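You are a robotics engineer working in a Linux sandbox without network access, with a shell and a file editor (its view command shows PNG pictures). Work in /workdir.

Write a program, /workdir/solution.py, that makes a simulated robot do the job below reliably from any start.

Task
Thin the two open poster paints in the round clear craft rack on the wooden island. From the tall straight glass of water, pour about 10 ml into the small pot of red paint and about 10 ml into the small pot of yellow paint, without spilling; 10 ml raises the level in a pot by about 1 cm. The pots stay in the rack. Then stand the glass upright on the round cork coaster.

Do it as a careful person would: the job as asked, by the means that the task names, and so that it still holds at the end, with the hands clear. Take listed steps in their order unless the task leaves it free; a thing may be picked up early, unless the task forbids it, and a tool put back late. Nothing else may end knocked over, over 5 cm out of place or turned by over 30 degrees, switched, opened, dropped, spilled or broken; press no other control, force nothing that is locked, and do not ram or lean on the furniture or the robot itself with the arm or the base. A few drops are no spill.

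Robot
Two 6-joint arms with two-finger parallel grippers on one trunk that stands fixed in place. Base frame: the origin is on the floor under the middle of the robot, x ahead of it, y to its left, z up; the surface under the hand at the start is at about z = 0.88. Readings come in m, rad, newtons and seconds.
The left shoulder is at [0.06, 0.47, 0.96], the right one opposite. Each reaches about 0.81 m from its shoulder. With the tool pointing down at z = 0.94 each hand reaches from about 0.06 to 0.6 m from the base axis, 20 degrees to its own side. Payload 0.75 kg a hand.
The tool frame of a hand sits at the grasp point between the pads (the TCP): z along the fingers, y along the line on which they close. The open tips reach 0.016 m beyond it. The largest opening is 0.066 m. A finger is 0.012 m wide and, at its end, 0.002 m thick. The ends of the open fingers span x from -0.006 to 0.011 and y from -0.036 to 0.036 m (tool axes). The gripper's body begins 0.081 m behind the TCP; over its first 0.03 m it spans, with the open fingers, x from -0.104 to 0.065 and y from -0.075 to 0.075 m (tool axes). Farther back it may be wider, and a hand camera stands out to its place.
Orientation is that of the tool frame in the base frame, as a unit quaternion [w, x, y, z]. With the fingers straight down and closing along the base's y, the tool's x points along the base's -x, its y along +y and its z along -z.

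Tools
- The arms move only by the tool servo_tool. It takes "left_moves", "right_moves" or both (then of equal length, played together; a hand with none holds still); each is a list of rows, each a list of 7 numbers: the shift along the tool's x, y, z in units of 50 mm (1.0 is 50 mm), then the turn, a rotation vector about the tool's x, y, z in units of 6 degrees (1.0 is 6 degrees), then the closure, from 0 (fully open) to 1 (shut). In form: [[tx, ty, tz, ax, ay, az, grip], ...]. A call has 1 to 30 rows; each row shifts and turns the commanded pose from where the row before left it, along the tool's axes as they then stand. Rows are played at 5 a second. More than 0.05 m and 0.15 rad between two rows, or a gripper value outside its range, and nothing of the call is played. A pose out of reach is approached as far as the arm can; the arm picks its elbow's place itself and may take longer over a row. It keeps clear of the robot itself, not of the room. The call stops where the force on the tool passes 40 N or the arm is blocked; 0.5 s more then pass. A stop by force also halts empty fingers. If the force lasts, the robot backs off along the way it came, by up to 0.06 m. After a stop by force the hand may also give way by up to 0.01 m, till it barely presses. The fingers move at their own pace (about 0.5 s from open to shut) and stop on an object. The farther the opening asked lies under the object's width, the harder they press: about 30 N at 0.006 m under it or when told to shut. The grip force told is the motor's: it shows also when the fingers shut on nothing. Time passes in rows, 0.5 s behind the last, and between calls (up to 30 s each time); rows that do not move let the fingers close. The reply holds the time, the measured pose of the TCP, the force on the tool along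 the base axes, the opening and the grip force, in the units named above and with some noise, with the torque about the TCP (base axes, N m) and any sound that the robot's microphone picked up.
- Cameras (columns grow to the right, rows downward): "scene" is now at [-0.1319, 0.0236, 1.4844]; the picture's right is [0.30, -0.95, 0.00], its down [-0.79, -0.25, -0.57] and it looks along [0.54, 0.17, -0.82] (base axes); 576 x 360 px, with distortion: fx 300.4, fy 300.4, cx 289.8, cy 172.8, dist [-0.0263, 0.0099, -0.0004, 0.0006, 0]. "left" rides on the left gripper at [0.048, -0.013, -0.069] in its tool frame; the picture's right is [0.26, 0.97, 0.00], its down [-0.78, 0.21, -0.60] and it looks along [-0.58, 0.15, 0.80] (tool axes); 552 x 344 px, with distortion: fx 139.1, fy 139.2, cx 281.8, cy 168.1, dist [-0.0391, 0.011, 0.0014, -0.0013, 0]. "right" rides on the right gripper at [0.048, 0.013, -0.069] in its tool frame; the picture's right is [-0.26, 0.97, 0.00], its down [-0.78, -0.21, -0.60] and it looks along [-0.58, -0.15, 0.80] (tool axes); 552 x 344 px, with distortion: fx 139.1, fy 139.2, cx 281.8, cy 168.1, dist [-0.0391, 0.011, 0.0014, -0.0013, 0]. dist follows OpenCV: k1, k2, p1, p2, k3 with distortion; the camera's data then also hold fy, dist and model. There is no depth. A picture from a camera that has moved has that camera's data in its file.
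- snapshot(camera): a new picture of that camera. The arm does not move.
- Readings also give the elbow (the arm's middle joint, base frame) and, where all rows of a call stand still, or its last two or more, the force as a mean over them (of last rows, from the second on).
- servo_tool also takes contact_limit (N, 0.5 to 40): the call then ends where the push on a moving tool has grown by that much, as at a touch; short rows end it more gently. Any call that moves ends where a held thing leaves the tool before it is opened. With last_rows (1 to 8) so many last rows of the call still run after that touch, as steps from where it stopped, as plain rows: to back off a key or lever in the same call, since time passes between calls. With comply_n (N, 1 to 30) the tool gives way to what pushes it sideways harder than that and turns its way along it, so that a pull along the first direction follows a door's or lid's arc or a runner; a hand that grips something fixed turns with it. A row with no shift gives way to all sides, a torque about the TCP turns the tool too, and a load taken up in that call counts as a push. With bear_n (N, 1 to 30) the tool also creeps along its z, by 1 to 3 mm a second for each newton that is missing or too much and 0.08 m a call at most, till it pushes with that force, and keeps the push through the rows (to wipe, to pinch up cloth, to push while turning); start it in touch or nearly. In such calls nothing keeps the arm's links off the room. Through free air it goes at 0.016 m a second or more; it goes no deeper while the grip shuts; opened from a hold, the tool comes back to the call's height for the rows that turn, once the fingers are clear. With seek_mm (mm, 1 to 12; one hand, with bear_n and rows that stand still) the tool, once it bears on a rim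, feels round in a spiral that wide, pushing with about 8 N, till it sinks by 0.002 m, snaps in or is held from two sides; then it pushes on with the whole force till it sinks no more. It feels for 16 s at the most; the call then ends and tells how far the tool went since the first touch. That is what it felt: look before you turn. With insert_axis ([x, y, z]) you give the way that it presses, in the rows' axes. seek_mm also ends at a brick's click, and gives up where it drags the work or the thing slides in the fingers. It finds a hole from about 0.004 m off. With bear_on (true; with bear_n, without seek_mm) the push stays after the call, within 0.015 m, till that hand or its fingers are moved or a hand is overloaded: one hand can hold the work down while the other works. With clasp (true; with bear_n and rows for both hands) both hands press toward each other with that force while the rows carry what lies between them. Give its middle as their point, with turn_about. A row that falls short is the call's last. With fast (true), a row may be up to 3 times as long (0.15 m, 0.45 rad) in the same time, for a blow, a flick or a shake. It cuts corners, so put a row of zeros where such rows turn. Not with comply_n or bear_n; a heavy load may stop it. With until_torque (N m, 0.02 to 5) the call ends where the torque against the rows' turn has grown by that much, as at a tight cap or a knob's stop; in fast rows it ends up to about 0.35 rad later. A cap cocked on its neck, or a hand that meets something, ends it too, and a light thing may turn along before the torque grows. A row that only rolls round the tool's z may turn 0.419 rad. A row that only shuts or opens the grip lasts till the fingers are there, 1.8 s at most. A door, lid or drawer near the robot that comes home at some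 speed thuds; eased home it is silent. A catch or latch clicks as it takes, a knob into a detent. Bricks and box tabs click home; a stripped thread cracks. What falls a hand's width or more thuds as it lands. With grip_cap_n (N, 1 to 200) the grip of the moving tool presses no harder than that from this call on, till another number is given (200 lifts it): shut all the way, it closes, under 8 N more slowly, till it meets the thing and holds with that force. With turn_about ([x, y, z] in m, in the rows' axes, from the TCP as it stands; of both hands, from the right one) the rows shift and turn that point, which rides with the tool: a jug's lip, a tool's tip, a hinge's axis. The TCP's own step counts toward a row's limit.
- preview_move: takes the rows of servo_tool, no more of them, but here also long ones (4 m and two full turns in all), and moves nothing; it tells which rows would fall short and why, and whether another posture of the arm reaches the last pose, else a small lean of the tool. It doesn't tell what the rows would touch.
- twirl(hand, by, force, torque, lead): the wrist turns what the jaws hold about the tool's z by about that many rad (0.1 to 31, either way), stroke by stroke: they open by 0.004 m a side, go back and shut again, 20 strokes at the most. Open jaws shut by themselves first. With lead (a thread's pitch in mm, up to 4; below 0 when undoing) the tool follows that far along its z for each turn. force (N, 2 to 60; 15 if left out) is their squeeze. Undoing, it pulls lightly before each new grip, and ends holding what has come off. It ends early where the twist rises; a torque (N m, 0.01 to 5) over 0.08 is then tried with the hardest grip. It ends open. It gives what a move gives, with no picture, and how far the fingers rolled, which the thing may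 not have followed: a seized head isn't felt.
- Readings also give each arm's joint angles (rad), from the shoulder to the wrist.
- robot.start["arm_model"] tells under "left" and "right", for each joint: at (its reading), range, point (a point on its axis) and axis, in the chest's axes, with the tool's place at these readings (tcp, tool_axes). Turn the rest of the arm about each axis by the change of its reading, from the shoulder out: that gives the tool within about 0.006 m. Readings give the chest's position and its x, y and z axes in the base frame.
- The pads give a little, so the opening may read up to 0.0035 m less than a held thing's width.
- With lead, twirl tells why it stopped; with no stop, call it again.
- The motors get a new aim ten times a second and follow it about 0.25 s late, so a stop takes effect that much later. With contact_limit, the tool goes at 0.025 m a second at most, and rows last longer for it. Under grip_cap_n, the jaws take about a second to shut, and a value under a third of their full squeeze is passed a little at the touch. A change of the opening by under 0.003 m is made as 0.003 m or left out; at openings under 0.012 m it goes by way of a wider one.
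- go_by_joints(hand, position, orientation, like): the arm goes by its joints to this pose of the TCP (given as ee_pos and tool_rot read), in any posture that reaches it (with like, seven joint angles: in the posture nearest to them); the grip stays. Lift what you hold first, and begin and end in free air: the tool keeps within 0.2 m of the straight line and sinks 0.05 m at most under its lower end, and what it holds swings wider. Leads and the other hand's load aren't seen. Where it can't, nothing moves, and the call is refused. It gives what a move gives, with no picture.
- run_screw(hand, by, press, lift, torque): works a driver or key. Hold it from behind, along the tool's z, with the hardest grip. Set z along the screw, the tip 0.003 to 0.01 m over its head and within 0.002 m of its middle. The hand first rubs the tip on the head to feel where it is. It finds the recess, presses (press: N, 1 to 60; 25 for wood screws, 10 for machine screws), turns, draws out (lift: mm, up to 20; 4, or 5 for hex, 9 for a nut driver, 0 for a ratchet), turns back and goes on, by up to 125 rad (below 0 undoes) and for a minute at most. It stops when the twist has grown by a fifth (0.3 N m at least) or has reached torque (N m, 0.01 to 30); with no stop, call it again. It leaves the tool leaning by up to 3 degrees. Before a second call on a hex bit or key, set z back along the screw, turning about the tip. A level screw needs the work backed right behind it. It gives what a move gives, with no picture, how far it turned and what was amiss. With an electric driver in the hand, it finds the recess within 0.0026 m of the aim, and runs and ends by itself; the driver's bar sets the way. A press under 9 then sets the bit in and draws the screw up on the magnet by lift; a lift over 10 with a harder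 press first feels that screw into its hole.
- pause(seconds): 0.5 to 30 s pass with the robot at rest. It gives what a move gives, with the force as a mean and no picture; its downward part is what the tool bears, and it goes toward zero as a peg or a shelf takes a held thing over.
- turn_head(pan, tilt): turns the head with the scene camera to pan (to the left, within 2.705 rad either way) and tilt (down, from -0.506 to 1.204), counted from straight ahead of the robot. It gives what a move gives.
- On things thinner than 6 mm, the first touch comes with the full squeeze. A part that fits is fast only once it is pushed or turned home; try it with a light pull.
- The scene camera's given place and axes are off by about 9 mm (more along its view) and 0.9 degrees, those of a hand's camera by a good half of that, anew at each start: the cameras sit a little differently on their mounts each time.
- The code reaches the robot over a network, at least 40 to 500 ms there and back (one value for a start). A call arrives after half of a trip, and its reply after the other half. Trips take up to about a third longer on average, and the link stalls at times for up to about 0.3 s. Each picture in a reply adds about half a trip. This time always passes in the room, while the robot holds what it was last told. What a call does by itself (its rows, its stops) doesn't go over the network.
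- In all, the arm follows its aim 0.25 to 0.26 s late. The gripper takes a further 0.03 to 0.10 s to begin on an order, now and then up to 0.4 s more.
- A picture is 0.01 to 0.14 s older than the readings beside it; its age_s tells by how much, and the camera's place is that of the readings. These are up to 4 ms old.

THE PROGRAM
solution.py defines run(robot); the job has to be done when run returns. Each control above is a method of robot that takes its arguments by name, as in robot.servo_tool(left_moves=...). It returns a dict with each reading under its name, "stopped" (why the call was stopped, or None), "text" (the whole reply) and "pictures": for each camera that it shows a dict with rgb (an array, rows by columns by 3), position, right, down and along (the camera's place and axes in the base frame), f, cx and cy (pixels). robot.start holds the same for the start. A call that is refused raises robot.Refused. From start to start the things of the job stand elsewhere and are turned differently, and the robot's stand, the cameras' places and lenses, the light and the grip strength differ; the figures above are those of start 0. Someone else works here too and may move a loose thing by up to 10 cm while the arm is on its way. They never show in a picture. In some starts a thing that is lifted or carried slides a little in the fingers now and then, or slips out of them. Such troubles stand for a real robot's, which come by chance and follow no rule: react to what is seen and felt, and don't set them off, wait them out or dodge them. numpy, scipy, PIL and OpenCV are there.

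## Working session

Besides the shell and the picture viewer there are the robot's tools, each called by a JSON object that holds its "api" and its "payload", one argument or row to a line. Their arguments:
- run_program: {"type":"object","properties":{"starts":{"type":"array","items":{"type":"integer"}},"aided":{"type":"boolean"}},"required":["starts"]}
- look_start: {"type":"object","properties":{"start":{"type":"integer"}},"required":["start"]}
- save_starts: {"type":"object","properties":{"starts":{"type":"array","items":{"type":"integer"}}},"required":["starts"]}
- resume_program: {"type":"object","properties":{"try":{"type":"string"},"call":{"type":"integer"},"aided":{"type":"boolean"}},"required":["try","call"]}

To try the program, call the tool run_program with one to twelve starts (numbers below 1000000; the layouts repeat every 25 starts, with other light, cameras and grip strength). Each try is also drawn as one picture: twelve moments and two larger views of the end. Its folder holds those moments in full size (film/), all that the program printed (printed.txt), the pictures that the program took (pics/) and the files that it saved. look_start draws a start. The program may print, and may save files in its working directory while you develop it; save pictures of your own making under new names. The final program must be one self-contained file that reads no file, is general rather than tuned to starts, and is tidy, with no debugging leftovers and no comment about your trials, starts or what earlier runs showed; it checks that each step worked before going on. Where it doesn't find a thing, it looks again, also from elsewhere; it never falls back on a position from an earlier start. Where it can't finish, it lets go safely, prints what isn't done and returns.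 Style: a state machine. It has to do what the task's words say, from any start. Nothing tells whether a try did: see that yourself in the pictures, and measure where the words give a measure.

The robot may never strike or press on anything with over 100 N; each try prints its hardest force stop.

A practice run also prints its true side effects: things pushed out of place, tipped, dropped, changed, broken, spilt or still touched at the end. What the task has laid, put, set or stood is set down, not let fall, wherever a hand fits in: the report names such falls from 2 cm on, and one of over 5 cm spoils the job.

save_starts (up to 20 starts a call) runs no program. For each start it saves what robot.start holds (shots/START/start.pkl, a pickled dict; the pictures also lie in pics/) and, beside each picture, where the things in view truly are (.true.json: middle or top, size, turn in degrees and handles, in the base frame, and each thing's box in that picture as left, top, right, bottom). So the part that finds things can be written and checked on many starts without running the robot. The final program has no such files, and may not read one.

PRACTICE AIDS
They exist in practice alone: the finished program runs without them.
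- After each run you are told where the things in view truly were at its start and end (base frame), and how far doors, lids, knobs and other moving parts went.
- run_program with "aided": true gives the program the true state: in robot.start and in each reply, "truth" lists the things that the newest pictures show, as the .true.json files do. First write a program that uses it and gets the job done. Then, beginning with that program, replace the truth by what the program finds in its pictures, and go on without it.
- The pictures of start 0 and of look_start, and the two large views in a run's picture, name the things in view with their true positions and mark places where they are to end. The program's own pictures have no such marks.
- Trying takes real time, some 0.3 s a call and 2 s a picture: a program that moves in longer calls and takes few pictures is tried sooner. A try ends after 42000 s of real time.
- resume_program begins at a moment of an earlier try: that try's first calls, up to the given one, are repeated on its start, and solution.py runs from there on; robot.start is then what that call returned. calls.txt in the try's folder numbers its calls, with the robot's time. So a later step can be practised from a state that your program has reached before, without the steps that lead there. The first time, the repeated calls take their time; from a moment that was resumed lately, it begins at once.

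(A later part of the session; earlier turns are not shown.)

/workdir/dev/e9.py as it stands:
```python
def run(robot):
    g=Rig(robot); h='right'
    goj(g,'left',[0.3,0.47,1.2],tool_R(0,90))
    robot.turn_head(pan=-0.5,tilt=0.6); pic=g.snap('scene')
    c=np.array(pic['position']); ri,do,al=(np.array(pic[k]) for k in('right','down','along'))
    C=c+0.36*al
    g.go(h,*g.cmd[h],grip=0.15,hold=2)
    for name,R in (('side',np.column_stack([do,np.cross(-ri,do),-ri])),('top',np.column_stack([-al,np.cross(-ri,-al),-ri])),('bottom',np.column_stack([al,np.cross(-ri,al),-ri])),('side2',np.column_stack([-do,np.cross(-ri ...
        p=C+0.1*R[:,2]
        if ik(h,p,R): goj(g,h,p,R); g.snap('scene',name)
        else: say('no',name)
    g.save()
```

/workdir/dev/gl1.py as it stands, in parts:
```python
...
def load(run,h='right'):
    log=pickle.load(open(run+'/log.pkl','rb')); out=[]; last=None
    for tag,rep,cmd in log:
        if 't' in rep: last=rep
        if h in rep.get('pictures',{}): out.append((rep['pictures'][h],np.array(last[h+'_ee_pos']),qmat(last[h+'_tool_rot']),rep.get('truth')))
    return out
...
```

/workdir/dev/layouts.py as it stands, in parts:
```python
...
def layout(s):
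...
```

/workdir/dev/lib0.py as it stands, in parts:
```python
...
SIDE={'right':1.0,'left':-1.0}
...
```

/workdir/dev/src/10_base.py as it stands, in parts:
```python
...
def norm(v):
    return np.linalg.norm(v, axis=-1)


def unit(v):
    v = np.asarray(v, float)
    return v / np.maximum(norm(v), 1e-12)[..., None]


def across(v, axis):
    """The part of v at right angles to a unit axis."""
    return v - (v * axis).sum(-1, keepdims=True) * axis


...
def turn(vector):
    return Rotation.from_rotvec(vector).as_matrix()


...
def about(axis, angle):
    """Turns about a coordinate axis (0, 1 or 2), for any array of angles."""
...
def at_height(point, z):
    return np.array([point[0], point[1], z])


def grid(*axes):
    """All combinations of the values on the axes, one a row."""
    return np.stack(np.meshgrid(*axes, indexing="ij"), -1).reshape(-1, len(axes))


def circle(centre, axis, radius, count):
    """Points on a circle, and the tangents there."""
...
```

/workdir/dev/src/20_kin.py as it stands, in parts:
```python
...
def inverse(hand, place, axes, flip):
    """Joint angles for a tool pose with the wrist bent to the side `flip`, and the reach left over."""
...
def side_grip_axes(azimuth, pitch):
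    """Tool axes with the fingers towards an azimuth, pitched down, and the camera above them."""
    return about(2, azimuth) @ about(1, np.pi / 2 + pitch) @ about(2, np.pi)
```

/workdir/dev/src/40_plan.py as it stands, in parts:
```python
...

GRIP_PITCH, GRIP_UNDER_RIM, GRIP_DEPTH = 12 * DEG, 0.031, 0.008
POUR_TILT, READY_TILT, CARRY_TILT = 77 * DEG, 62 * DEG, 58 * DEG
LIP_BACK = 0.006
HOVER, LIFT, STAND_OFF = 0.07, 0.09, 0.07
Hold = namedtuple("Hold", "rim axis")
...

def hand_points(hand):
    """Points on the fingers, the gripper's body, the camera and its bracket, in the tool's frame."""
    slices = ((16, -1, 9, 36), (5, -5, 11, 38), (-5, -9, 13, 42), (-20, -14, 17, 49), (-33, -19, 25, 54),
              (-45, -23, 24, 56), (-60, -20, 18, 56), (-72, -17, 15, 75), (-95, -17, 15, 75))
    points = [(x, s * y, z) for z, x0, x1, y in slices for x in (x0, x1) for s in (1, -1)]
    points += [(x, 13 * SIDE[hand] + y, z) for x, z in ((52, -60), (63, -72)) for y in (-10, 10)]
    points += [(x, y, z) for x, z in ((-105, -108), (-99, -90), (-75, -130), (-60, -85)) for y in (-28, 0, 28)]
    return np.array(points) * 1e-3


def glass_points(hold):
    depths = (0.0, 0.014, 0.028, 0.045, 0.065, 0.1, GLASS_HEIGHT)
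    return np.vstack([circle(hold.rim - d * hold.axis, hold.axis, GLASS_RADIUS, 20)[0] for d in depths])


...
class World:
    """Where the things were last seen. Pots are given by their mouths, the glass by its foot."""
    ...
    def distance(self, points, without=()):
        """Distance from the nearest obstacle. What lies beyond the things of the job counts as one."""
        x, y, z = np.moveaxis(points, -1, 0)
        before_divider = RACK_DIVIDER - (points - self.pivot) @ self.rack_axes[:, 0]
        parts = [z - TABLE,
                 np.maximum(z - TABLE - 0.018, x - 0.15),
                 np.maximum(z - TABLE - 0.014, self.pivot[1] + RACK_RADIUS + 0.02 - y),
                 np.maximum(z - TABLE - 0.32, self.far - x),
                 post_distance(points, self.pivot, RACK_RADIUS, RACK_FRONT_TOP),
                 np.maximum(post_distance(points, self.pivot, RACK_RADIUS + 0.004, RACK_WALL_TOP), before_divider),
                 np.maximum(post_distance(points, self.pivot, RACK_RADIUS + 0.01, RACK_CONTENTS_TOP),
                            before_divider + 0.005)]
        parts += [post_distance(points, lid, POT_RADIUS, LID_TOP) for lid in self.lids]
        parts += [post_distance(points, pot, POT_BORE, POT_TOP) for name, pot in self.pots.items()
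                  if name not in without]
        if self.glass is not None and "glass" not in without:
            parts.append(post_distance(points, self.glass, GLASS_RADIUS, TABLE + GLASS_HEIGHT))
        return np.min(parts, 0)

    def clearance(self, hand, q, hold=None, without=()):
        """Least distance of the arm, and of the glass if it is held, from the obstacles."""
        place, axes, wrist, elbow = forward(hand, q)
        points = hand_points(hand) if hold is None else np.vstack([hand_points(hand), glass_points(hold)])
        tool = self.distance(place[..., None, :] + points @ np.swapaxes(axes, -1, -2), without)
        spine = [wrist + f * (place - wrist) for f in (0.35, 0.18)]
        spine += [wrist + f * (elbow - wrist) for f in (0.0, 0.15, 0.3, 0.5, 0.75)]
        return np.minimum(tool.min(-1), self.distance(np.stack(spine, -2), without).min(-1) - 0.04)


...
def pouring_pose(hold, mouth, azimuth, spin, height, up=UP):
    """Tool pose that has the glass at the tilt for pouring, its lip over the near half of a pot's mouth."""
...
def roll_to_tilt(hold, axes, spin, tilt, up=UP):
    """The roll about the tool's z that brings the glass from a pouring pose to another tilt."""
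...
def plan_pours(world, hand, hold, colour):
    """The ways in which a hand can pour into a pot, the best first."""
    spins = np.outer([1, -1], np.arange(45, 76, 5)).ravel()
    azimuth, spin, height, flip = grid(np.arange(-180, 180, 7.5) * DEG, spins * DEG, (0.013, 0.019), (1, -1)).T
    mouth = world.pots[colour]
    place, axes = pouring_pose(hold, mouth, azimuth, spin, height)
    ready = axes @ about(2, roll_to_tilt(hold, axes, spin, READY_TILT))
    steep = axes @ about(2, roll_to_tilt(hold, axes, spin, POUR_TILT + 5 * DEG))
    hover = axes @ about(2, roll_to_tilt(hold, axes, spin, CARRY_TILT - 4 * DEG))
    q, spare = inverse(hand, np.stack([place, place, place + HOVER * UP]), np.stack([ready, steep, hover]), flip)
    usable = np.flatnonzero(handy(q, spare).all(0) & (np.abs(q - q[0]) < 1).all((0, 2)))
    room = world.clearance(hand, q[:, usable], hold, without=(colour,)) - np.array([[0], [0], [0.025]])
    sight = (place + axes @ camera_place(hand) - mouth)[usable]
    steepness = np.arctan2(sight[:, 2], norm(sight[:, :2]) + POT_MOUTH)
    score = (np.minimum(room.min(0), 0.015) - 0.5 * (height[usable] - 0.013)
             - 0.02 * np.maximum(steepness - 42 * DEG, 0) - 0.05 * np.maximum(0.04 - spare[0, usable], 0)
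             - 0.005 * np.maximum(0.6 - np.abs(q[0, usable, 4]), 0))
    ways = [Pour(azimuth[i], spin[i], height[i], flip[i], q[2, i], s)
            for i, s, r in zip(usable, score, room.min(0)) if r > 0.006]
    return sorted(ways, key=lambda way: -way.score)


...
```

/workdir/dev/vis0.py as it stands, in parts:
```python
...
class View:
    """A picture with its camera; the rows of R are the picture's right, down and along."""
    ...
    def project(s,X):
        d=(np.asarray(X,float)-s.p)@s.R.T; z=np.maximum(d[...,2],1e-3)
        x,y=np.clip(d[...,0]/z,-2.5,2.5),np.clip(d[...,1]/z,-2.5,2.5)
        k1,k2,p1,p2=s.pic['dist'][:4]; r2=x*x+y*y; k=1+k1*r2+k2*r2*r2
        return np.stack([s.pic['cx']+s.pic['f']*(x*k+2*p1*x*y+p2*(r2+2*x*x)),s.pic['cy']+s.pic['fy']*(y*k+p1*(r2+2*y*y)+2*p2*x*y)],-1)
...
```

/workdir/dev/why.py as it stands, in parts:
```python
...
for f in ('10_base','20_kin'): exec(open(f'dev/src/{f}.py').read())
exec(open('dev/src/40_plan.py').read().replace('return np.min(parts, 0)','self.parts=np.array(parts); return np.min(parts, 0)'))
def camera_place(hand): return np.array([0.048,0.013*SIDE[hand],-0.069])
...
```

View /workdir/dev/s.png

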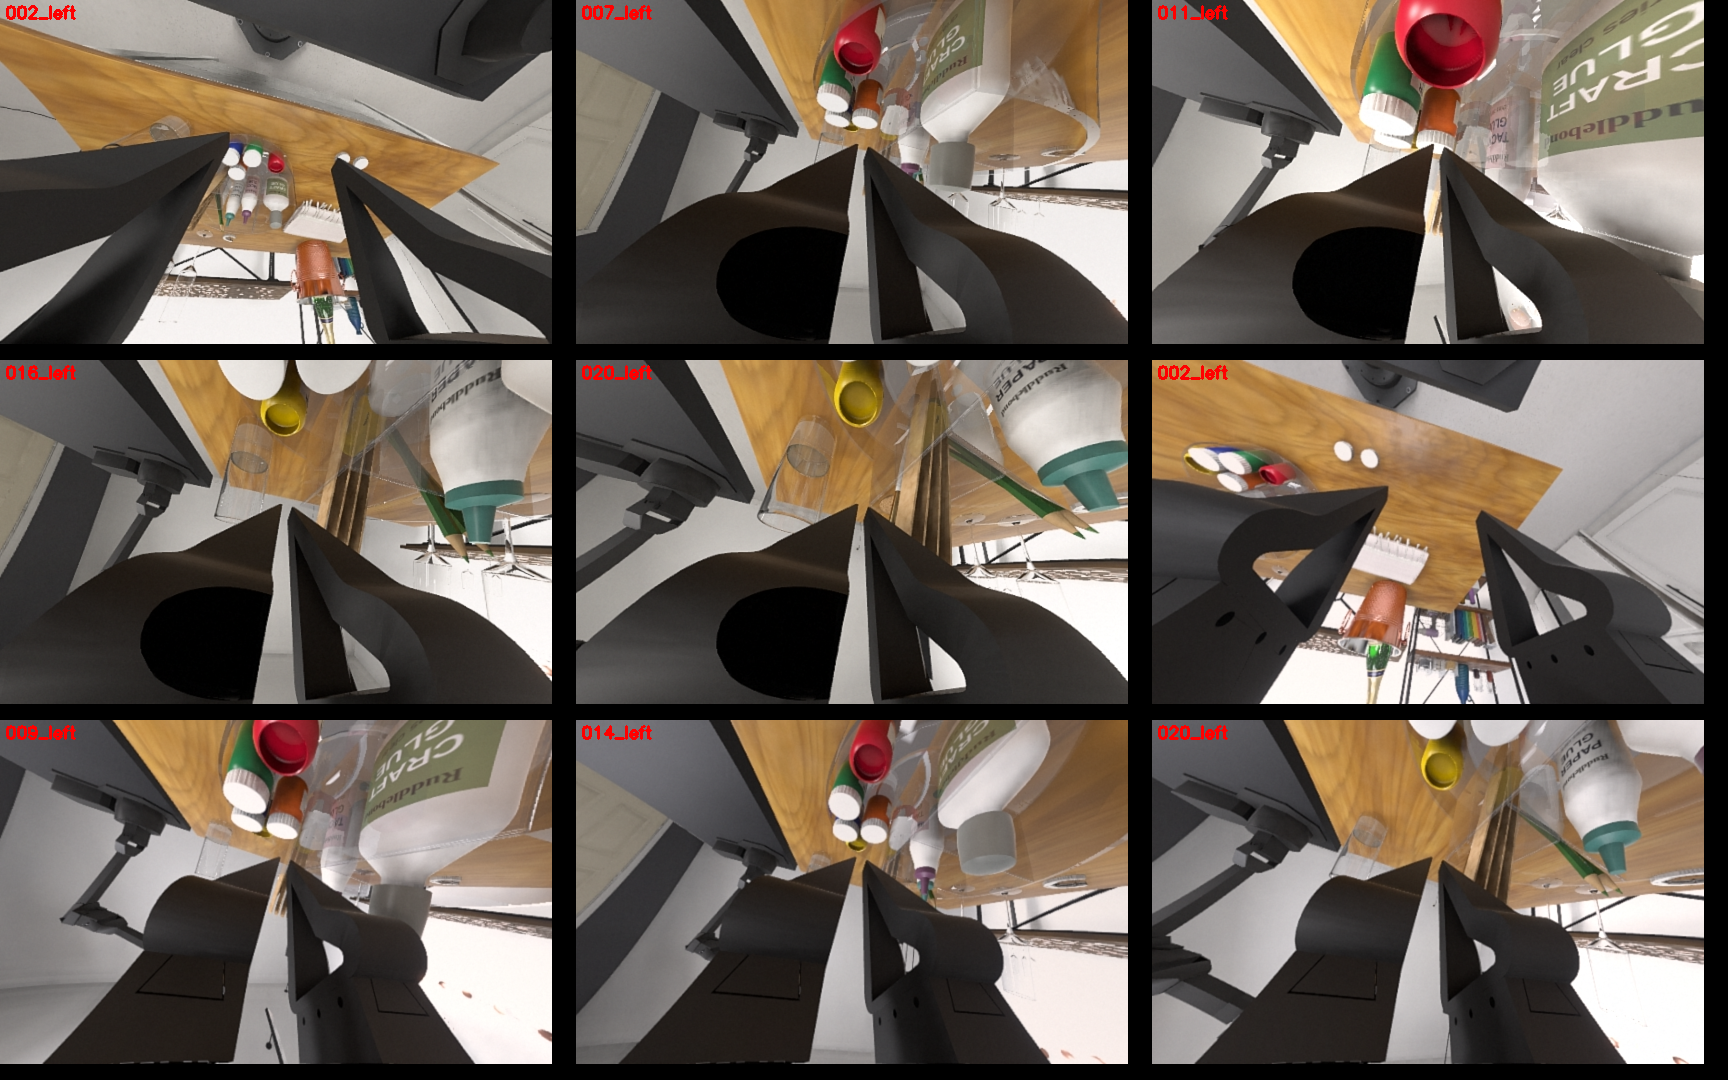

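```bash
cd /workdir; python - <<'E'
import re
s=open('dev/src/40_plan.py').read()
s=s.replace('''def hand_points(hand):
    """Points on the fingers, the gripper's body, the camera and its bracket, in the tool's frame."""
    slices = ((16, -1, 9, 36), (5, -5, 11, 38), (-5, -9, 13, 42), (-20, -14, 17, 49), (-33, -19, 25, 54),
              (-45, -23, 24, 56), (-60, -20, 18, 56), (-72, -17, 15, 75), (-95, -17, 15, 75))
    points = [(x, s * y, z) for z, x0, x1, y in slices for x in (x0, x1) for s in (1, -1)]
''','''def hand_points(hand, closed_by=0.0):
    """Points on the fingers, the gripper's body, the camera and its bracket, in the tool's frame."""
    fingers = ((16, -1, 9, 36), (5, -5, 11, 39), (-5, -9, 13, 43), (-20, -14, 17, 50), (-33, -19, 25, 56),
               (-45, -23, 24, 58), (-60, -20, 18, 58))
    points = [(x, s * (y - closed_by), z) for z, x0, x1, y in fingers for x in (x0, x1) for s in (1, -1)]
    points += [(x, y, z) for x in (-17, 15) for y in (-75, 75) for z in (-72, -95)]
''')
s=s.replace("np.vstack([hand_points(hand), glass_points(hold)])","np.vstack([hand_points(hand, 3), glass_points(hold)])")
s=s.replace("RACK_RADIUS + 0.01, RACK_CONTENTS_TOP),\n                            before_divider + 0.005)","RACK_RADIUS + 0.004, RACK_CONTENTS_TOP),\n                            before_divider + 0.01)")
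s=s.replace("RACK_RADIUS + 0.004, RACK_WALL_TOP","RACK_RADIUS, RACK_WALL_TOP")
s=s.replace("np.arange(-180, 180, 7.5) * DEG, spins * DEG, (0.013, 0.019)","np.arange(-120, 121, 4) * DEG, spins * DEG, (0.013, 0.017, 0.021)")
s=s.replace("LIP_BACK = 0.006","LIP_BACK = 0.005")
open('dev/src/40_plan.py','w').write(s)
E
cat > dev/scan.py <<'E'
import sys,time; sys.path.insert(0,'dev')
for f in ('10_base','20_kin','40_plan'): exec(open(f'dev/src/{f}.py').read())
def camera_place(hand): return np.array([0.048,0.013*SIDE[hand],-0.069])
from layouts import layout
for p,d,dp in((12,31,8),(12,31,3),(12,38,3),(15,38,3),(15,44,3),(9,34,3)):
    A=side_grip_axes(0.0,p*DEG); H=Hold(A.T@[-dp*1e-3,0,d*1e-3],A.T@UP); print(p,d,dp,'mount z %.3f'%(1.03-d*1e-3-0.105*np.cos(p*DEG)+0.108*np.sin(p*DEG)))
    out=[]
    for s,h,c in((9,'right','yellow'),(2,'right','yellow'),(24,'right','yellow'),(22,'right','yellow'),(9,'right','red'),(15,'right','red'),(1,'right','red'),(1,'left','red'),(17,'left','red'),(24,'left','red'),(22,'left','red'),(24,'left','yellow')):
        L=layout(s); w=World({c:at_height(L[c],POT_TOP) for c in('red','yellow')},0,at_height(L['glass'],TABLE),at_height(L['coaster'],COASTER_TOP)); w.glass=None
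        P=plan_pours(w,h,H,c)
        if P:
            b=P[0]; pl,R=pouring_pose(H,w.pots[c],b.azimuth,b.spin,b.height); cl=[w.clearance(h,inverse(h,pl,R@about(2,roll_to_tilt(H,R,b.spin,t*DEG)),b.flip)[0],H,(c,)) for t in(62,72,82)]
        out.append('%2d%s%s '%(s,h[0],c[0])+('%4.0f %3.0f %2.0f %4.1f cl%4.1f'%(b.azimuth/DEG,b.spin/DEG,b.height*1e3,b.score*1e3,min(cl)*1e3) if P else ' '*23))
    print('  ',' | '.join(out[:6])); print('  ',' | '.join(out[6:]))
E
python dev/scan.py
```

```text
12 31 8 mount z 0.919
    9ry   48 -45 13  0.5 cl 8.4 |  2ry   -8  55 21 -0.0 cl 6.6 | 24ry                         | 22ry   -8  50 21 -1.1 cl 6.8 |  9rr  -40  45 17  8.6 cl12.7 | 15rr  -40  55 13  6.3 cl 1.6
    1rr                         |  1lr    4 -65 17  8.1 cl10.6 | 17lr  -20  45 21 -6.6 cl 8.4 | 24lr  -24  45 17 -3.7 cl 6.9 | 22lr    4 -75 21  2.8 cl 6.8 | 24ly   48 -45 13  4.7 cl 8.4
12 31 3 mount z 0.919
    9ry   48 -50 13  1.5 cl 8.3 |  2ry   -4  55 21  0.7 cl 8.3 | 24ry                         | 22ry   -4  55 21 -0.2 cl 6.9 |  9rr  -40  45 13 10.1 cl12.2 | 15rr  -44  60 17  7.4 cl 4.4
    1rr                         |  1lr    4 -65 17  8.6 cl10.6 | 17lr  -20  45 17 -3.9 cl 6.5 | 24lr  -24  45 13 -1.6 cl 6.3 | 22lr  -76  75 21  3.4 cl10.8 | 24ly   44 -45 13  6.8 cl 8.1
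12 38 3 mount z 0.912
    9ry   -4  55 17  3.0 cl 5.4 |  2ry   -4  55 17  3.0 cl 5.4 | 24ry   -8  65 21  2.8 cl 7.4 | 22ry   -8  70 21  1.3 cl 6.6 |  9rr  -40  45 13 11.9 cl13.4 | 15rr  -40  55 13  8.8 cl 5.8
    1rr                         |  1lr   -4 -55 13  9.6 cl10.1 | 17lr   12 -55 21  0.3 cl 6.6 | 24lr    8 -45 13  3.1 cl 7.9 | 22lr  -64  75 21  5.1 cl12.6 | 24ly   40 -45 13  7.4 cl 9.6
15 38 3 mount z 0.919
    9ry   -4  50 21  1.7 cl 8.7 |  2ry   -4  55 21 -0.4 cl 8.3 | 24ry                         | 22ry   -4  50 21  1.4 cl 8.7 |  9rr  -40  45 13 10.9 cl11.6 | 15rr  -40  55 17  9.0 cl 7.0
    1rr                         |  1lr   -4 -60 13  9.1 cl 9.5 | 17lr  -20  45 21 -5.7 cl 9.4 | 24lr   16 -50 21 -0.9 cl 6.4 | 22lr    4 -75 21  4.7 cl 8.7 | 24ly   40 -45 17  6.5 cl11.2
15 44 3 mount z 0.913
    9ry    0  55 17  2.7 cl 6.9 |  2ry    0  55 17  2.7 cl 6.9 | 24ry   -8  70 21  2.5 cl 6.6 | 22ry    0  50 21  2.0 cl 9.6 |  9rr  -36  45 13 11.5 cl11.7 | 15rr  -60  75 21  8.9 cl13.0
    1rr                         |  1lr   -4 -55 13  9.3 cl10.3 | 17lr    8 -45 17  0.6 cl 6.1 | 24lr    8 -45 17  2.6 cl 9.3 | 22lr  -64  75 21  6.2 cl14.0 | 24ly   40 -45 13  7.2 cl 9.4
9 34 3 mount z 0.909
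    9ry   44 -45 13  2.8 cl10.6 |  2ry    0  55 17  2.6 cl 7.3 | 24ry   -8  70 21  2.7 cl 6.7 | 22ry    0  55 21  0.7 cl 7.8 |  9rr  -40  45 13 11.3 cl14.3 | 15rr  -44  60 17  8.9 cl 6.8
    1rr                         |  1lr    0 -65 17  9.6 cl11.6 | 17lr   12 -55 21  0.1 cl 6.4 | 24lr    8 -50 13  4.3 cl 6.9 | 22lr  -72  75 21  4.5 cl11.6 | 24ly   40 -45 13  7.5 cl 8.4
```

```bash
cd /workdir; sed -i 's/GRIP_PITCH, GRIP_UNDER_RIM, GRIP_DEPTH = 12 \* DEG, 0.031, 0.008/GRIP_PITCH, GRIP_UNDER_RIM, GRIP_DEPTH = 12 * DEG, 0.036, 0.004/' dev/src/40_plan.py; python - <<'E'
import sys; sys.path.insert(0,'dev')
exec(open('dev/lib0.py').read()); exec(open('dev/vis0.py').read())
from layouts import layout
ims=[]
for s in (0,1,3,4,5,7,8,9,12,13,15,17,18,20,22,23):
    st=pickle.load(open(f'shots/{s}/start.pkl','rb')); v=View(st['pictures']['scene']); L=layout(s)
    u,w=v.project(L['glass']).astype(int); im=cv2.copyMakeBorder(v.rgb[...,::-1],50,50,50,50,0)[w+5:w+95,u+18:u+82]
    ims.append(cv2.resize(im,None,fx=3.2,fy=3.2,interpolation=cv2.INTER_CUBIC))
cv2.imwrite('dev/s.png',np.vstack([np.hstack(ims[i:i+8]) for i in range(0,len(ims),8)]))
E
```

```text
(no output)
```

View /workdir/dev/s.png

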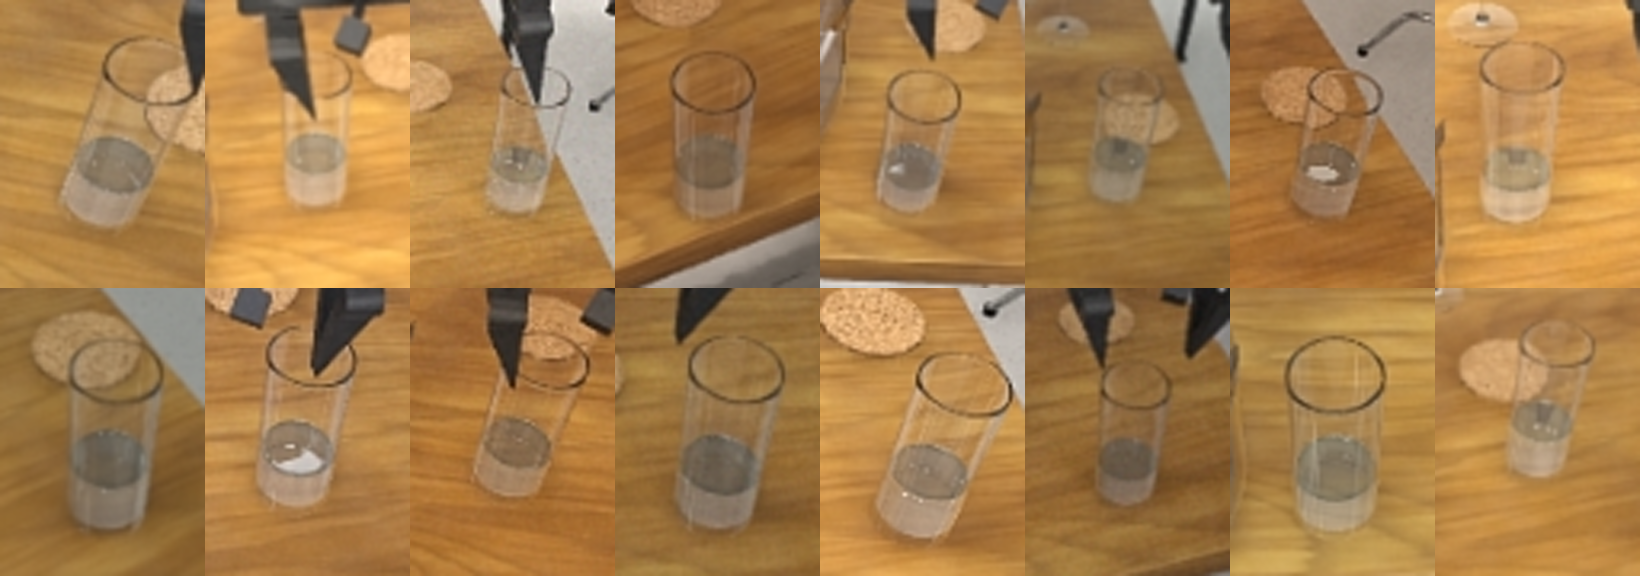

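```bash
cd /workdir; cat > dev/src/30_vision.py <<'E'
# ---------------------------------------------------------------- cameras

def sample(image, uv):
    """Values of a picture at fractional pixel places."""
    if image.ndim == 3:
        return np.stack([sample(image[..., c], uv) for c in range(image.shape[2])], -1)
    return map_coordinates(image, [uv[..., 1], uv[..., 0]], order=1, mode="nearest")


def smooth(image, sigma):
    return cv2.GaussianBlur(image.astype(np.float32), (0, 0), sigma)


def peaks(profiles, offsets):
    """Place and height of the highest point of each profile, finer than the samples."""
    i = np.clip(profiles.argmax(1), 1, len(offsets) - 2)
    a, b, c = (profiles[np.arange(len(profiles)), i + k] for k in (-1, 0, 1))
    fraction = np.clip(0.5 * (a - c) / np.minimum(a - 2 * b + c, -1e-9), -1, 1)
    return offsets[i] + (offsets[1] - offsets[0]) * fraction, b


class View:
    """A picture with its camera. The rows of `axes` are the picture's right, down and along."""

    def __init__(self, picture, place=None, axes=None):
        self.picture, self.rgb = picture, picture["rgb"]
        self.place = np.array(picture["position"], float) if place is None else place
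        self.axes = np.array([picture[k] for k in ("right", "down", "along")], float) if axes is None else axes

    def moved(self, shift, rotation):
        return View(self.picture, self.place + shift, self.axes @ turn(rotation).T)

    def project(self, points):
        p = self.picture
        d = (points - self.place) @ self.axes.T
        x, y = (np.clip(d[..., i] / np.maximum(d[..., 2], 1e-3), -2.5, 2.5) for i in (0, 1))
        k1, k2, p1, p2 = p["dist"][:4]
        r2 = x * x + y * y
        k = 1 + k1 * r2 + k2 * r2 * r2
        return np.stack([p["cx"] + p["f"] * (x * k + 2 * p1 * x * y + p2 * (r2 + 2 * x * x)),
                         p["cy"] + p["fy"] * (y * k + p1 * (r2 + 2 * y * y) + 2 * p2 * x * y)], -1)

    def shows(self, points, border=2):
        uv = self.project(points)
        return ((uv > border) & (uv < np.array(self.rgb.shape[1::-1]) - 1 - border)).all(-1)

    def read(self, image, points):
        return sample(image, self.project(points))

    def normals(self, points, tangents):
        """Pixel places of points on a curve, and the curve's normals in the picture."""
        uv = self.project(points)
        t = unit(self.project(points + 1e-4 * tangents) - uv)
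        return uv, np.stack([t[..., 1], -t[..., 0]], -1)


def best_spot(score, centre, reach, step):
    """The spot on a level plane round `centre` that scores highest, searched coarsely and then finely."""
    for half, spacing in ((reach, step), (step, step / 4)):
        dx, dy = (np.arange(-r, r + spacing / 2, spacing) for r in np.broadcast_to(half, 2))
        spots = centre + grid(dx, dy, [0.0])
        scores = np.concatenate([score(part) for part in np.array_split(spots, len(spots) // 2000 + 1)])
        centre = spots[scores.argmax()]
    return centre, scores.max()


def ring(radius, count=24):
    return circle(np.zeros(3), UP, radius, count)[0]


# ---------------------------------------------------------------- finding things on the table

WORK_MIDDLE, WORK_REACH = np.array([0.48, -0.05, TABLE]), (0.32, 0.48)


def paintness(rgb, colour):
    """How much each pixel has the colour of a paint, from 0 to 1."""
    r, g, b = np.moveaxis(rgb.astype(np.float32), -1, 0)
    excess = r - g - np.maximum(g - b, 0) if colour == "red" else g - b - 1.5 * np.abs(0.86 * r - g)
    return np.clip(excess / (r + 15), 0, 1)


def paleness(view, centre=WORK_MIDDLE, reach=0.3):
    """How much paler than the table's wood each pixel is: about 0 for wood, 0.5 for cork, 1 for grey."""
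    r, g, b = np.moveaxis(smooth(view.rgb, 0.7) + 6, -1, 0)
    blueness = np.log(b / r)
    spots = centre + grid(*[np.linspace(-reach, reach, 40)] * 2, [0.0])
    values = view.read(blueness, spots[view.shows(spots)])
    wood = np.median(values[values < np.percentile(values, 10) + 0.35])
    return (blueness - wood) / max(-wood, 0.5)


def find_pot(view, colour, centre, reach):
    paint = smooth(paintness(view.rgb, colour), 0.6)
    inside, outside = np.vstack([ring(0.016, 12), ring(0.008, 4)]), ring(0.027)
    outside = outside[outside @ unit(across(centre - view.place, UP)) > -0.01]
    spot, score = best_spot(lambda s: view.read(paint, s[:, None] + inside).mean(1)
                            - view.read(paint, s[:, None] + outside).mean(1),
                            at_height(centre, POT_TOP - 0.004), reach, 0.006)
    return at_height(spot, POT_TOP), score


def find_rack_yaw(view, yellow):
    """The rack's turn, from the white lids of the closed pots beside the yellow one, and how clearly they show."""
    rgb = smooth(view.rgb, 0.6)
    white = rgb.min(2) / np.percentile(rgb.min(2), 99)
    trials = grid(np.arange(-40, 40.1, 1) * DEG, *[np.arange(-0.003, 0.0031, 0.0015)] * 2)
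    lids = (RACK_LIDS - RACK_YELLOW) @ np.swapaxes(about(2, trials[:, 0]), 1, 2) + at_height(yellow, LID_TOP)
    lids[..., :2] += trials[:, None, 1:]
    contrast = view.read(white, lids[:, :, None] + ring(0.0165)) - view.read(white, lids[:, :, None] + ring(0.0225))
    scores = contrast.mean((1, 2))
    return trials[scores.argmax(), 0], scores.max()


def find_rack(view):
    """The mouths of the two open pots and the rack's turn, or None."""
    red, red_score = find_pot(view, "red", WORK_MIDDLE, WORK_REACH)
    yellow, yellow_score = find_pot(view, "yellow", red, 0.18)
    if min(red_score, yellow_score) < 0.2 or not 0.1 < norm(red - yellow) < 0.18:
        return None
    yaw, lid_score = find_rack_yaw(view, yellow)
    return ({"red": red, "yellow": yellow}, yaw) if lid_score > 0.1 else None


def find_glass(view, centre=WORK_MIDDLE, reach=WORK_REACH):
    """The foot of the standing glass, known by the grey water low down and the dark line of its rim, or None."""
    pale = paleness(view)
    light = np.log(smooth(view.rgb.mean(2), 0.6) + 20)
    rim, tangents = circle(GLASS_HEIGHT * UP, UP, RIM_RADIUS, 20)

    def score(feet):
        aside = unit(np.cross(UP, feet - view.place))[:, None]
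        column = feet[:, None] + np.outer([0.012, 0.022, 0.032, 0.042], UP)
        water = np.mean([view.read(pale, column + a * aside) for a in (-0.021, 0, 0.021)], (0, 2))
        beside = [view.read(pale, column + a * aside).mean(1) for a in (-0.039, 0.039)]
        over = view.read(pale, feet + 0.1 * UP)
        grey = np.minimum(water, 0.6) - 0.7 * np.min(beside, 0) - 0.15 * (np.max(beside, 0) + over)
        uv, n = view.normals(feet[:, None] + rim, tangents)
        flanks = np.minimum(sample(light, uv + 2 * n), sample(light, uv - 2 * n))
        line = np.tanh((flanks - sample(light, uv)) / 0.08).mean(1)
        return np.maximum(grey, 0) * (0.35 + np.maximum(line, 0)) * view.shows(feet)

    foot, best = best_spot(score, centre, reach, 0.005)
    return (foot, best)


def find_coaster(view, centre=WORK_MIDDLE, reach=WORK_REACH):
    """The middle of the coaster's top, a disc of cork with wood round it, and the share of its edge that shows."""
    pale = smooth(paleness(view, centre), 0.7)
    cork = np.clip(pale / 0.25, 0, 1) * np.clip((0.85 - pale) / 0.2, 0, 1)
    wood = np.clip(1 - pale / 0.25, 0, 1)

    def score(spots):
        middle, edge, beyond = (spots[:, None] + ring(r, 32) for r in (0.028, 0.045, 0.056))
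        fits = view.read(cork, edge) * view.read(wood, beyond) * (1 - view.read(wood, middle))
        return ((fits - view.read(wood, edge)) * view.shows(beyond)).mean(1)

    return best_spot(score, at_height(centre, COASTER_TOP), reach, 0.006)


def bare_spots(view):
    """Places where the table is bare wood all round a standing glass."""
    wood = paleness(view) < 0.2
    spots = grid(np.arange(0.2, 0.66, 0.02), np.arange(-0.36, 0.3, 0.02), [TABLE])
    around = np.vstack([ring(0.02, 6), ring(0.04, 12), ring(0.06), [[-0.085, 0, 0]]])
    points = spots[:, None] + around
    return spots[((view.read(wood.astype(np.float32), points) > 0.5) & view.shows(points)).all(1)]


E
cat > dev/scenetest.py <<'E'
import sys,time,pickle; sys.path.insert(0,'dev')
for f in ('10_base','20_kin','30_vision'): exec(open(f'dev/src/{f}.py').read())
from layouts import layout
np.set_printoptions(precision=0,suppress=True,linewidth=200)
for s in map(int,sys.argv[1:]) if sys.argv[1:] else range(25):
    st=pickle.load(open(f'shots/{s}/start.pkl','rb')); v=View(st['pictures']['scene']); L=layout(s%25); t=time.time()
    red,rs=find_pot(v,'red',WORK_MIDDLE,WORK_REACH); y,ys=find_pot(v,'yellow',red,0.18); yaw,ls=find_rack_yaw(v,y)
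    g,gs=find_glass(v); c,cs=find_coaster(v); e=lambda p,k:'%4.0f %4.0f'%tuple((p-L[k])[:2]*1e3)
    pl=paleness(v)
    print('%2d r %s %.2f | y %s %.2f | yaw %3.0f %.2f | g %s %.2f | c %s %.2f | cork %.2f spots %d %.1fs'%(s,e(red,'red'),rs,e(y,'yellow'),ys,yaw/DEG,ls,e(g,'glass'),gs,e(c,'coaster'),cs,np.median(v.read(pl,L['coaster']+ring(0.03))),len(bare_spots(v)),time.time()-t))
E
python dev/scenetest.py
```

```text
 0 r   -1  -14 0.64 | y    2  -11 0.47 | yaw   1 0.33 | g  -30  218 0.39 | c    9  -13 0.48 | cork 0.37 spots 43 0.3s
 1 r   12  -13 0.62 | y   12   -9 0.38 | yaw   0 0.30 | g  -55  188 0.33 | c   13   -8 0.29 | cork 0.29 spots 42 0.3s
 2 r   10   -6 0.55 | y    9   -0 0.46 | yaw  -1 0.29 | g    7    2 0.63 | c    8    4 0.53 | cork 0.33 spots 30 0.3s
 3 r   -8   -5 0.61 | y   -6   -5 0.41 | yaw   1 0.33 | g   -3   -8 0.48 | c   -6   -4 0.54 | cork 0.33 spots 94 0.3s
 4 r    6    9 0.63 | y    7    9 0.38 | yaw   0 0.41 | g    3    8 0.62 | c   11    8 0.72 | cork 0.28 spots 31 0.3s
 5 r   -3    8 0.57 | y   -5    9 0.43 | yaw   1 0.34 | g   -7    9 0.76 | c   -6   13 0.45 | cork 0.34 spots 6 0.3s
 6 r   -3  -13 0.61 | y   -3   -8 0.39 | yaw   2 0.34 | g -111  167 0.32 | c   -0   -8 0.58 | cork 0.30 spots 12 0.3s
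 7 r    9    7 0.59 | y    9    7 0.43 | yaw   0 0.31 | g  -55  204 0.35 | c   12    6 0.28 | cork 0.42 spots 72 0.3s
 8 r   -1    2 0.63 | y   -3    4 0.37 | yaw   1 0.44 | g   -2    5 0.54 | c   -5    5 0.54 | cork 0.30 spots 91 0.3s
 9 r    5   15 0.66 | y    5   16 0.41 | yaw   1 0.34 | g  -99  184 0.40 | c    8   22 0.57 | cork 0.29 spots 94 0.3s
10 r  -18  -10 0.61 | y  -23   -9 0.48 | yaw   0 0.34 | g  -29  157 0.39 | c  -31   -5 0.38 | cork 0.37 spots 43 0.3s
11 r   -4   -1 0.64 | y   -7    3 0.42 | yaw   0 0.36 | g  -13   10 0.44 | c  -13    5 0.37 | cork 0.31 spots 148 0.3s
12 r   -9   -2 0.69 | y   -9   -1 0.50 | yaw  -1 0.44 | g  -11    2 0.75 | c  -14    3 0.51 | cork 0.34 spots 69 0.3s
13 r    3   -1 0.63 | y    6    2 0.48 | yaw   0 0.38 | g    6    6 0.58 | c    6    7 0.40 | cork 0.40 spots 124 0.3s
14 r    5  -10 0.54 | y    5   -7 0.38 | yaw   1 0.32 | g   67  128 0.30 | c -190  246 0.27 | cork 0.36 spots 33 0.3s
15 r   12   -7 0.66 | y   12   -5 0.38 | yaw   0 0.41 | g  -15  198 0.40 | c -265  284 0.29 | cork 0.34 spots 56 0.3s
16 r    3   -6 0.62 | y   -0   -5 0.48 | yaw  -2 0.37 | g   -2   -4 0.68 | c  -11   -7 0.35 | cork 0.80 spots 85 0.3s
17 r   -5   -2 0.65 | y   -8   -1 0.51 | yaw  -1 0.39 | g   -5   -1 0.70 | c  -10    1 0.89 | cork 0.34 spots 17 0.3s
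18 r  -27   -9 0.69 | y  -26   -5 0.44 | yaw   1 0.41 | g  -23    0 0.69 | c  -30    2 0.77 | cork 0.27 spots 44 0.3s
19 r    6   -7 0.61 | y    7   -9 0.45 | yaw   1 0.33 | g  119  114 0.38 | c    9  -13 0.50 | cork 0.40 spots 134 0.3s
20 r   -6    4 0.61 | y   -6    4 0.43 | yaw  -1 0.36 | g   -6    3 0.69 | c   -8    7 0.46 | cork 0.48 spots 24 0.3s
21 r    2   30 0.62 | y    2   30 0.45 | yaw   1 0.33 | g -128  190 0.40 | c    5   31 0.80 | cork 0.30 spots 69 0.3s
22 r   -7   -6 0.71 | y  -10   -3 0.57 | yaw  -1 0.44 | g  -35   77 0.49 | c  -14    4 0.95 | cork 0.33 spots 80 0.3s
23 r   26   -4 0.62 | y   27   -7 0.43 | yaw  -1 0.31 | g  -49  218 0.40 | c   39  -12 0.40 | cork 0.31 spots 44 0.3s
24 r  -41  -16 0.32 | y   -6   -0 0.44 | yaw  -1 0.30 | g  -10   -3 0.48 | c  -12   -0 0.91 | cork 0.34 spots 90 0.3s
```

```bash
cd /workdir; python - <<'E'
s=open('dev/src/30_vision.py').read()
a=s.index('def find_glass'); b=s.index('def find_coaster')
s=s[:a]+'''def find_glass(view, pivot, centre=WORK_MIDDLE, reach=WORK_REACH):
    """The foot of the standing glass, known by the grey water low down and the dark line of its rim, and a score."""
    pale = paleness(view)
    light = np.log(smooth(view.rgb.mean(2), 0.6) + 20)
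    rim, tangents = circle(GLASS_HEIGHT * UP, UP, RIM_RADIUS, 20)

    def greyness(feet):
        aside = unit(np.cross(UP, feet - view.place))[:, None]
        column = feet[:, None] + np.outer([0.012, 0.022, 0.032, 0.042], UP)
        water = np.mean([np.minimum(view.read(pale, column + a * aside), 0.5) for a in (-0.021, 0, 0.021)], (0, 2))
        beside = [view.read(pale, column + a * aside).mean(1) for a in (-0.039, 0.039)]
        over = view.read(pale, feet + 0.1 * UP)
        grey = water - 0.7 * np.min(beside, 0) - 0.15 * np.minimum(np.max(beside, 0) + over, 1)
        return grey * view.shows(feet) * (norm((feet - pivot)[:, :2]) > RACK_RADIUS + 0.02)

    def rim_line(feet):
        uv, n = view.normals(feet[:, None] + rim, tangents)
        flanks = np.minimum(sample(light, uv + 2 * n), sample(light, uv - 2 * n))
        return np.tanh((flanks - sample(light, uv)) / 0.06).mean(1)

    def score(feet):
        scores = greyness(feet)
        likely = scores > 0.15
        lines = [rim_line(feet[likely] + shift) for shift in grid(*[(-0.002, 0.002)] * 2, (-0.005, 0, 0.005))]
        scores[likely] *= np.max(lines, 0)
        return scores * likely

    return best_spot(score, centre, reach, 0.005)


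'''+s[b:]
s=s.replace('''def find_coaster(view, centre''','''def find_coaster(view, pivot, centre''').replace('''return ((fits - view.read(wood, edge)) * view.shows(beyond)).mean(1)''','''share = ((fits - view.read(wood, edge)) * view.shows(beyond)).mean(1)
        return share * (norm((spots - pivot)[:, :2]) > RACK_RADIUS + 0.02)''')
open('dev/src/30_vision.py','w').write(s)
s=open('dev/scenetest.py').read()
s=s.replace("g,gs=find_glass(v); c,cs=find_coaster(v);","pv=y-RACK_YELLOW; g,gs=find_glass(v,pv); c,cs=find_coaster(v,pv); _b=best_spot\n    def second(f,p):\n        global best_spot\n        best_spot=lambda sc,*a:_b(lambda S:sc(S)*(norm(S-p)>0.06),*a); r=f(v,pv)[1]; best_spot=_b; return r\n    g2,c2=second(find_glass,g),second(find_coaster,c);").replace("cork %.2f spots","2nd %.2f %.2f spots").replace("np.median(v.read(pl,L['coaster']+ring(0.03)))","g2,c2")
open('dev/scenetest.py','w').write(s)
E
python dev/scenetest.py | cut -c40-
```

```text
| yaw   1 0.33 | g   -4  -10 0.29 | c    9  -13 0.48 | 2nd 0.03 0.17 spots 43 0.7s
| yaw   0 0.30 | g  100  -27 0.03 | c   13   -8 0.29 | 2nd 0.02 0.16 spots 42 0.7s
| yaw  -1 0.29 | g   15    4 0.40 | c    8    4 0.53 | 2nd 0.05 0.18 spots 30 0.6s
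| yaw   1 0.33 | g   -6   -6 0.28 | c   -6   -4 0.54 | 2nd 0.02 0.21 spots 94 0.6s
| yaw   0 0.41 | g    2    8 0.46 | c   11    8 0.72 | 2nd 0.04 0.22 spots 31 0.7s
| yaw   1 0.34 | g   -9    8 0.49 | c   -6   13 0.45 | 2nd 0.05 0.23 spots 6 0.6s
| yaw   2 0.34 | g -102 -299 0.09 | c   -0   -8 0.58 | 2nd 0.04 0.20 spots 12 0.6s
| yaw   0 0.31 | g    6    6 0.08 | c   12    6 0.28 | 2nd 0.04 0.23 spots 72 0.6s
| yaw   1 0.44 | g   -9    6 0.35 | c   -5    5 0.54 | 2nd 0.07 0.23 spots 91 0.6s
| yaw   1 0.34 | g   -2   19 0.35 | c    8   22 0.57 | 2nd 0.05 0.21 spots 94 0.6s
| yaw   0 0.34 | g  124 -203 0.07 | c  -31   -5 0.38 | 2nd 0.06 0.16 spots 43 0.6s
| yaw   0 0.36 | g   -8    5 0.24 | c  -13    5 0.37 | 2nd 0.06 0.29 spots 148 0.6s
| yaw  -1 0.44 | g  -12    3 0.49 | c  -14    3 0.51 | 2nd 0.03 0.26 spots 69 0.6s
| yaw   0 0.38 | g   -1   10 0.32 | c    6    7 0.40 | 2nd 0.06 0.17 spots 124 0.6s
| yaw   1 0.32 | g  178  368 0.05 | c    5  -12 0.24 | 2nd 0.06 0.17 spots 33 0.6s
| yaw   0 0.41 | g   10   -7 0.34 | c   10   11 0.26 | 2nd 0.06 0.16 spots 56 0.6s
| yaw  -2 0.37 | g   -5   -0 0.46 | c  -11   -7 0.35 | 2nd 0.07 0.18 spots 85 0.6s
| yaw  -1 0.39 | g  -11    3 0.46 | c  -10    1 0.89 | 2nd 0.03 0.19 spots 17 0.6s
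| yaw   1 0.41 | g  -26   -1 0.46 | c  -30    2 0.77 | 2nd 0.06 0.22 spots 44 0.6s
| yaw   1 0.33 | g   -2   -5 0.21 | c    9  -13 0.50 | 2nd 0.05 0.27 spots 134 0.6s
| yaw  -1 0.36 | g   -9    4 0.44 | c   -8    7 0.46 | 2nd 0.06 0.20 spots 24 0.6s
| yaw   1 0.33 | g   -4   31 0.27 | c    5   31 0.80 | 2nd 0.04 0.16 spots 69 0.6s
| yaw  -1 0.44 | g   -9    2 0.58 | c  -14    4 0.95 | 2nd 0.05 0.25 spots 80 0.6s
| yaw  -1 0.31 | g  320   38 0.03 | c   39  -12 0.40 | 2nd 0.04 0.23 spots 44 0.6s
| yaw  -1 0.30 | g  -18   -0 0.31 | c  -12   -0 0.91 | 2nd 0.03 0.16 spots 90 0.6s
```

```bash
cd /workdir; cat > dev/gdbg.py <<'E'
import sys,time,pickle; sys.path.insert(0,'dev')
for f in ('10_base','20_kin','30_vision'): exec(open(f'dev/src/{f}.py').read())
from layouts import layout
ims=[]
for s in map(int,sys.argv[1:]):
    st=pickle.load(open(f'shots/{s}/start.pkl','rb')); v=View(st['pictures']['scene']); L=layout(s%25)
    y,_=find_pot(v,'yellow',L['yellow'],0.05); G=at_height(L['glass']+y-L['yellow'],TABLE)
    u,w=v.project(G+0.075*UP).astype(int); row=[]
    for im in(v.rgb[...,::-1],np.dstack([np.clip(paleness(v)*300+50,0,255).astype(np.uint8)]*3)):
        im=cv2.copyMakeBorder(im,50,50,50,50,0)[w+5:w+95,u+18:u+82]; im=cv2.resize(im,None,fx=4,fy=4,interpolation=cv2.INTER_CUBIC)
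        for X in np.vstack([G+ring(0.03)+0.15*UP,G+ring(0.03,12)]): cv2.circle(im,tuple(((v.project(X)-[u-32,w-45]+0.5)*4).astype(int)),1,(0,0,255),-1)
        row.append(im)
    ims.append(np.vstack(row))
cv2.imwrite('dev/s.png',np.hstack(ims))
E
python dev/gdbg.py 23 7 1 6 10 14
```

```text
(no output)
```

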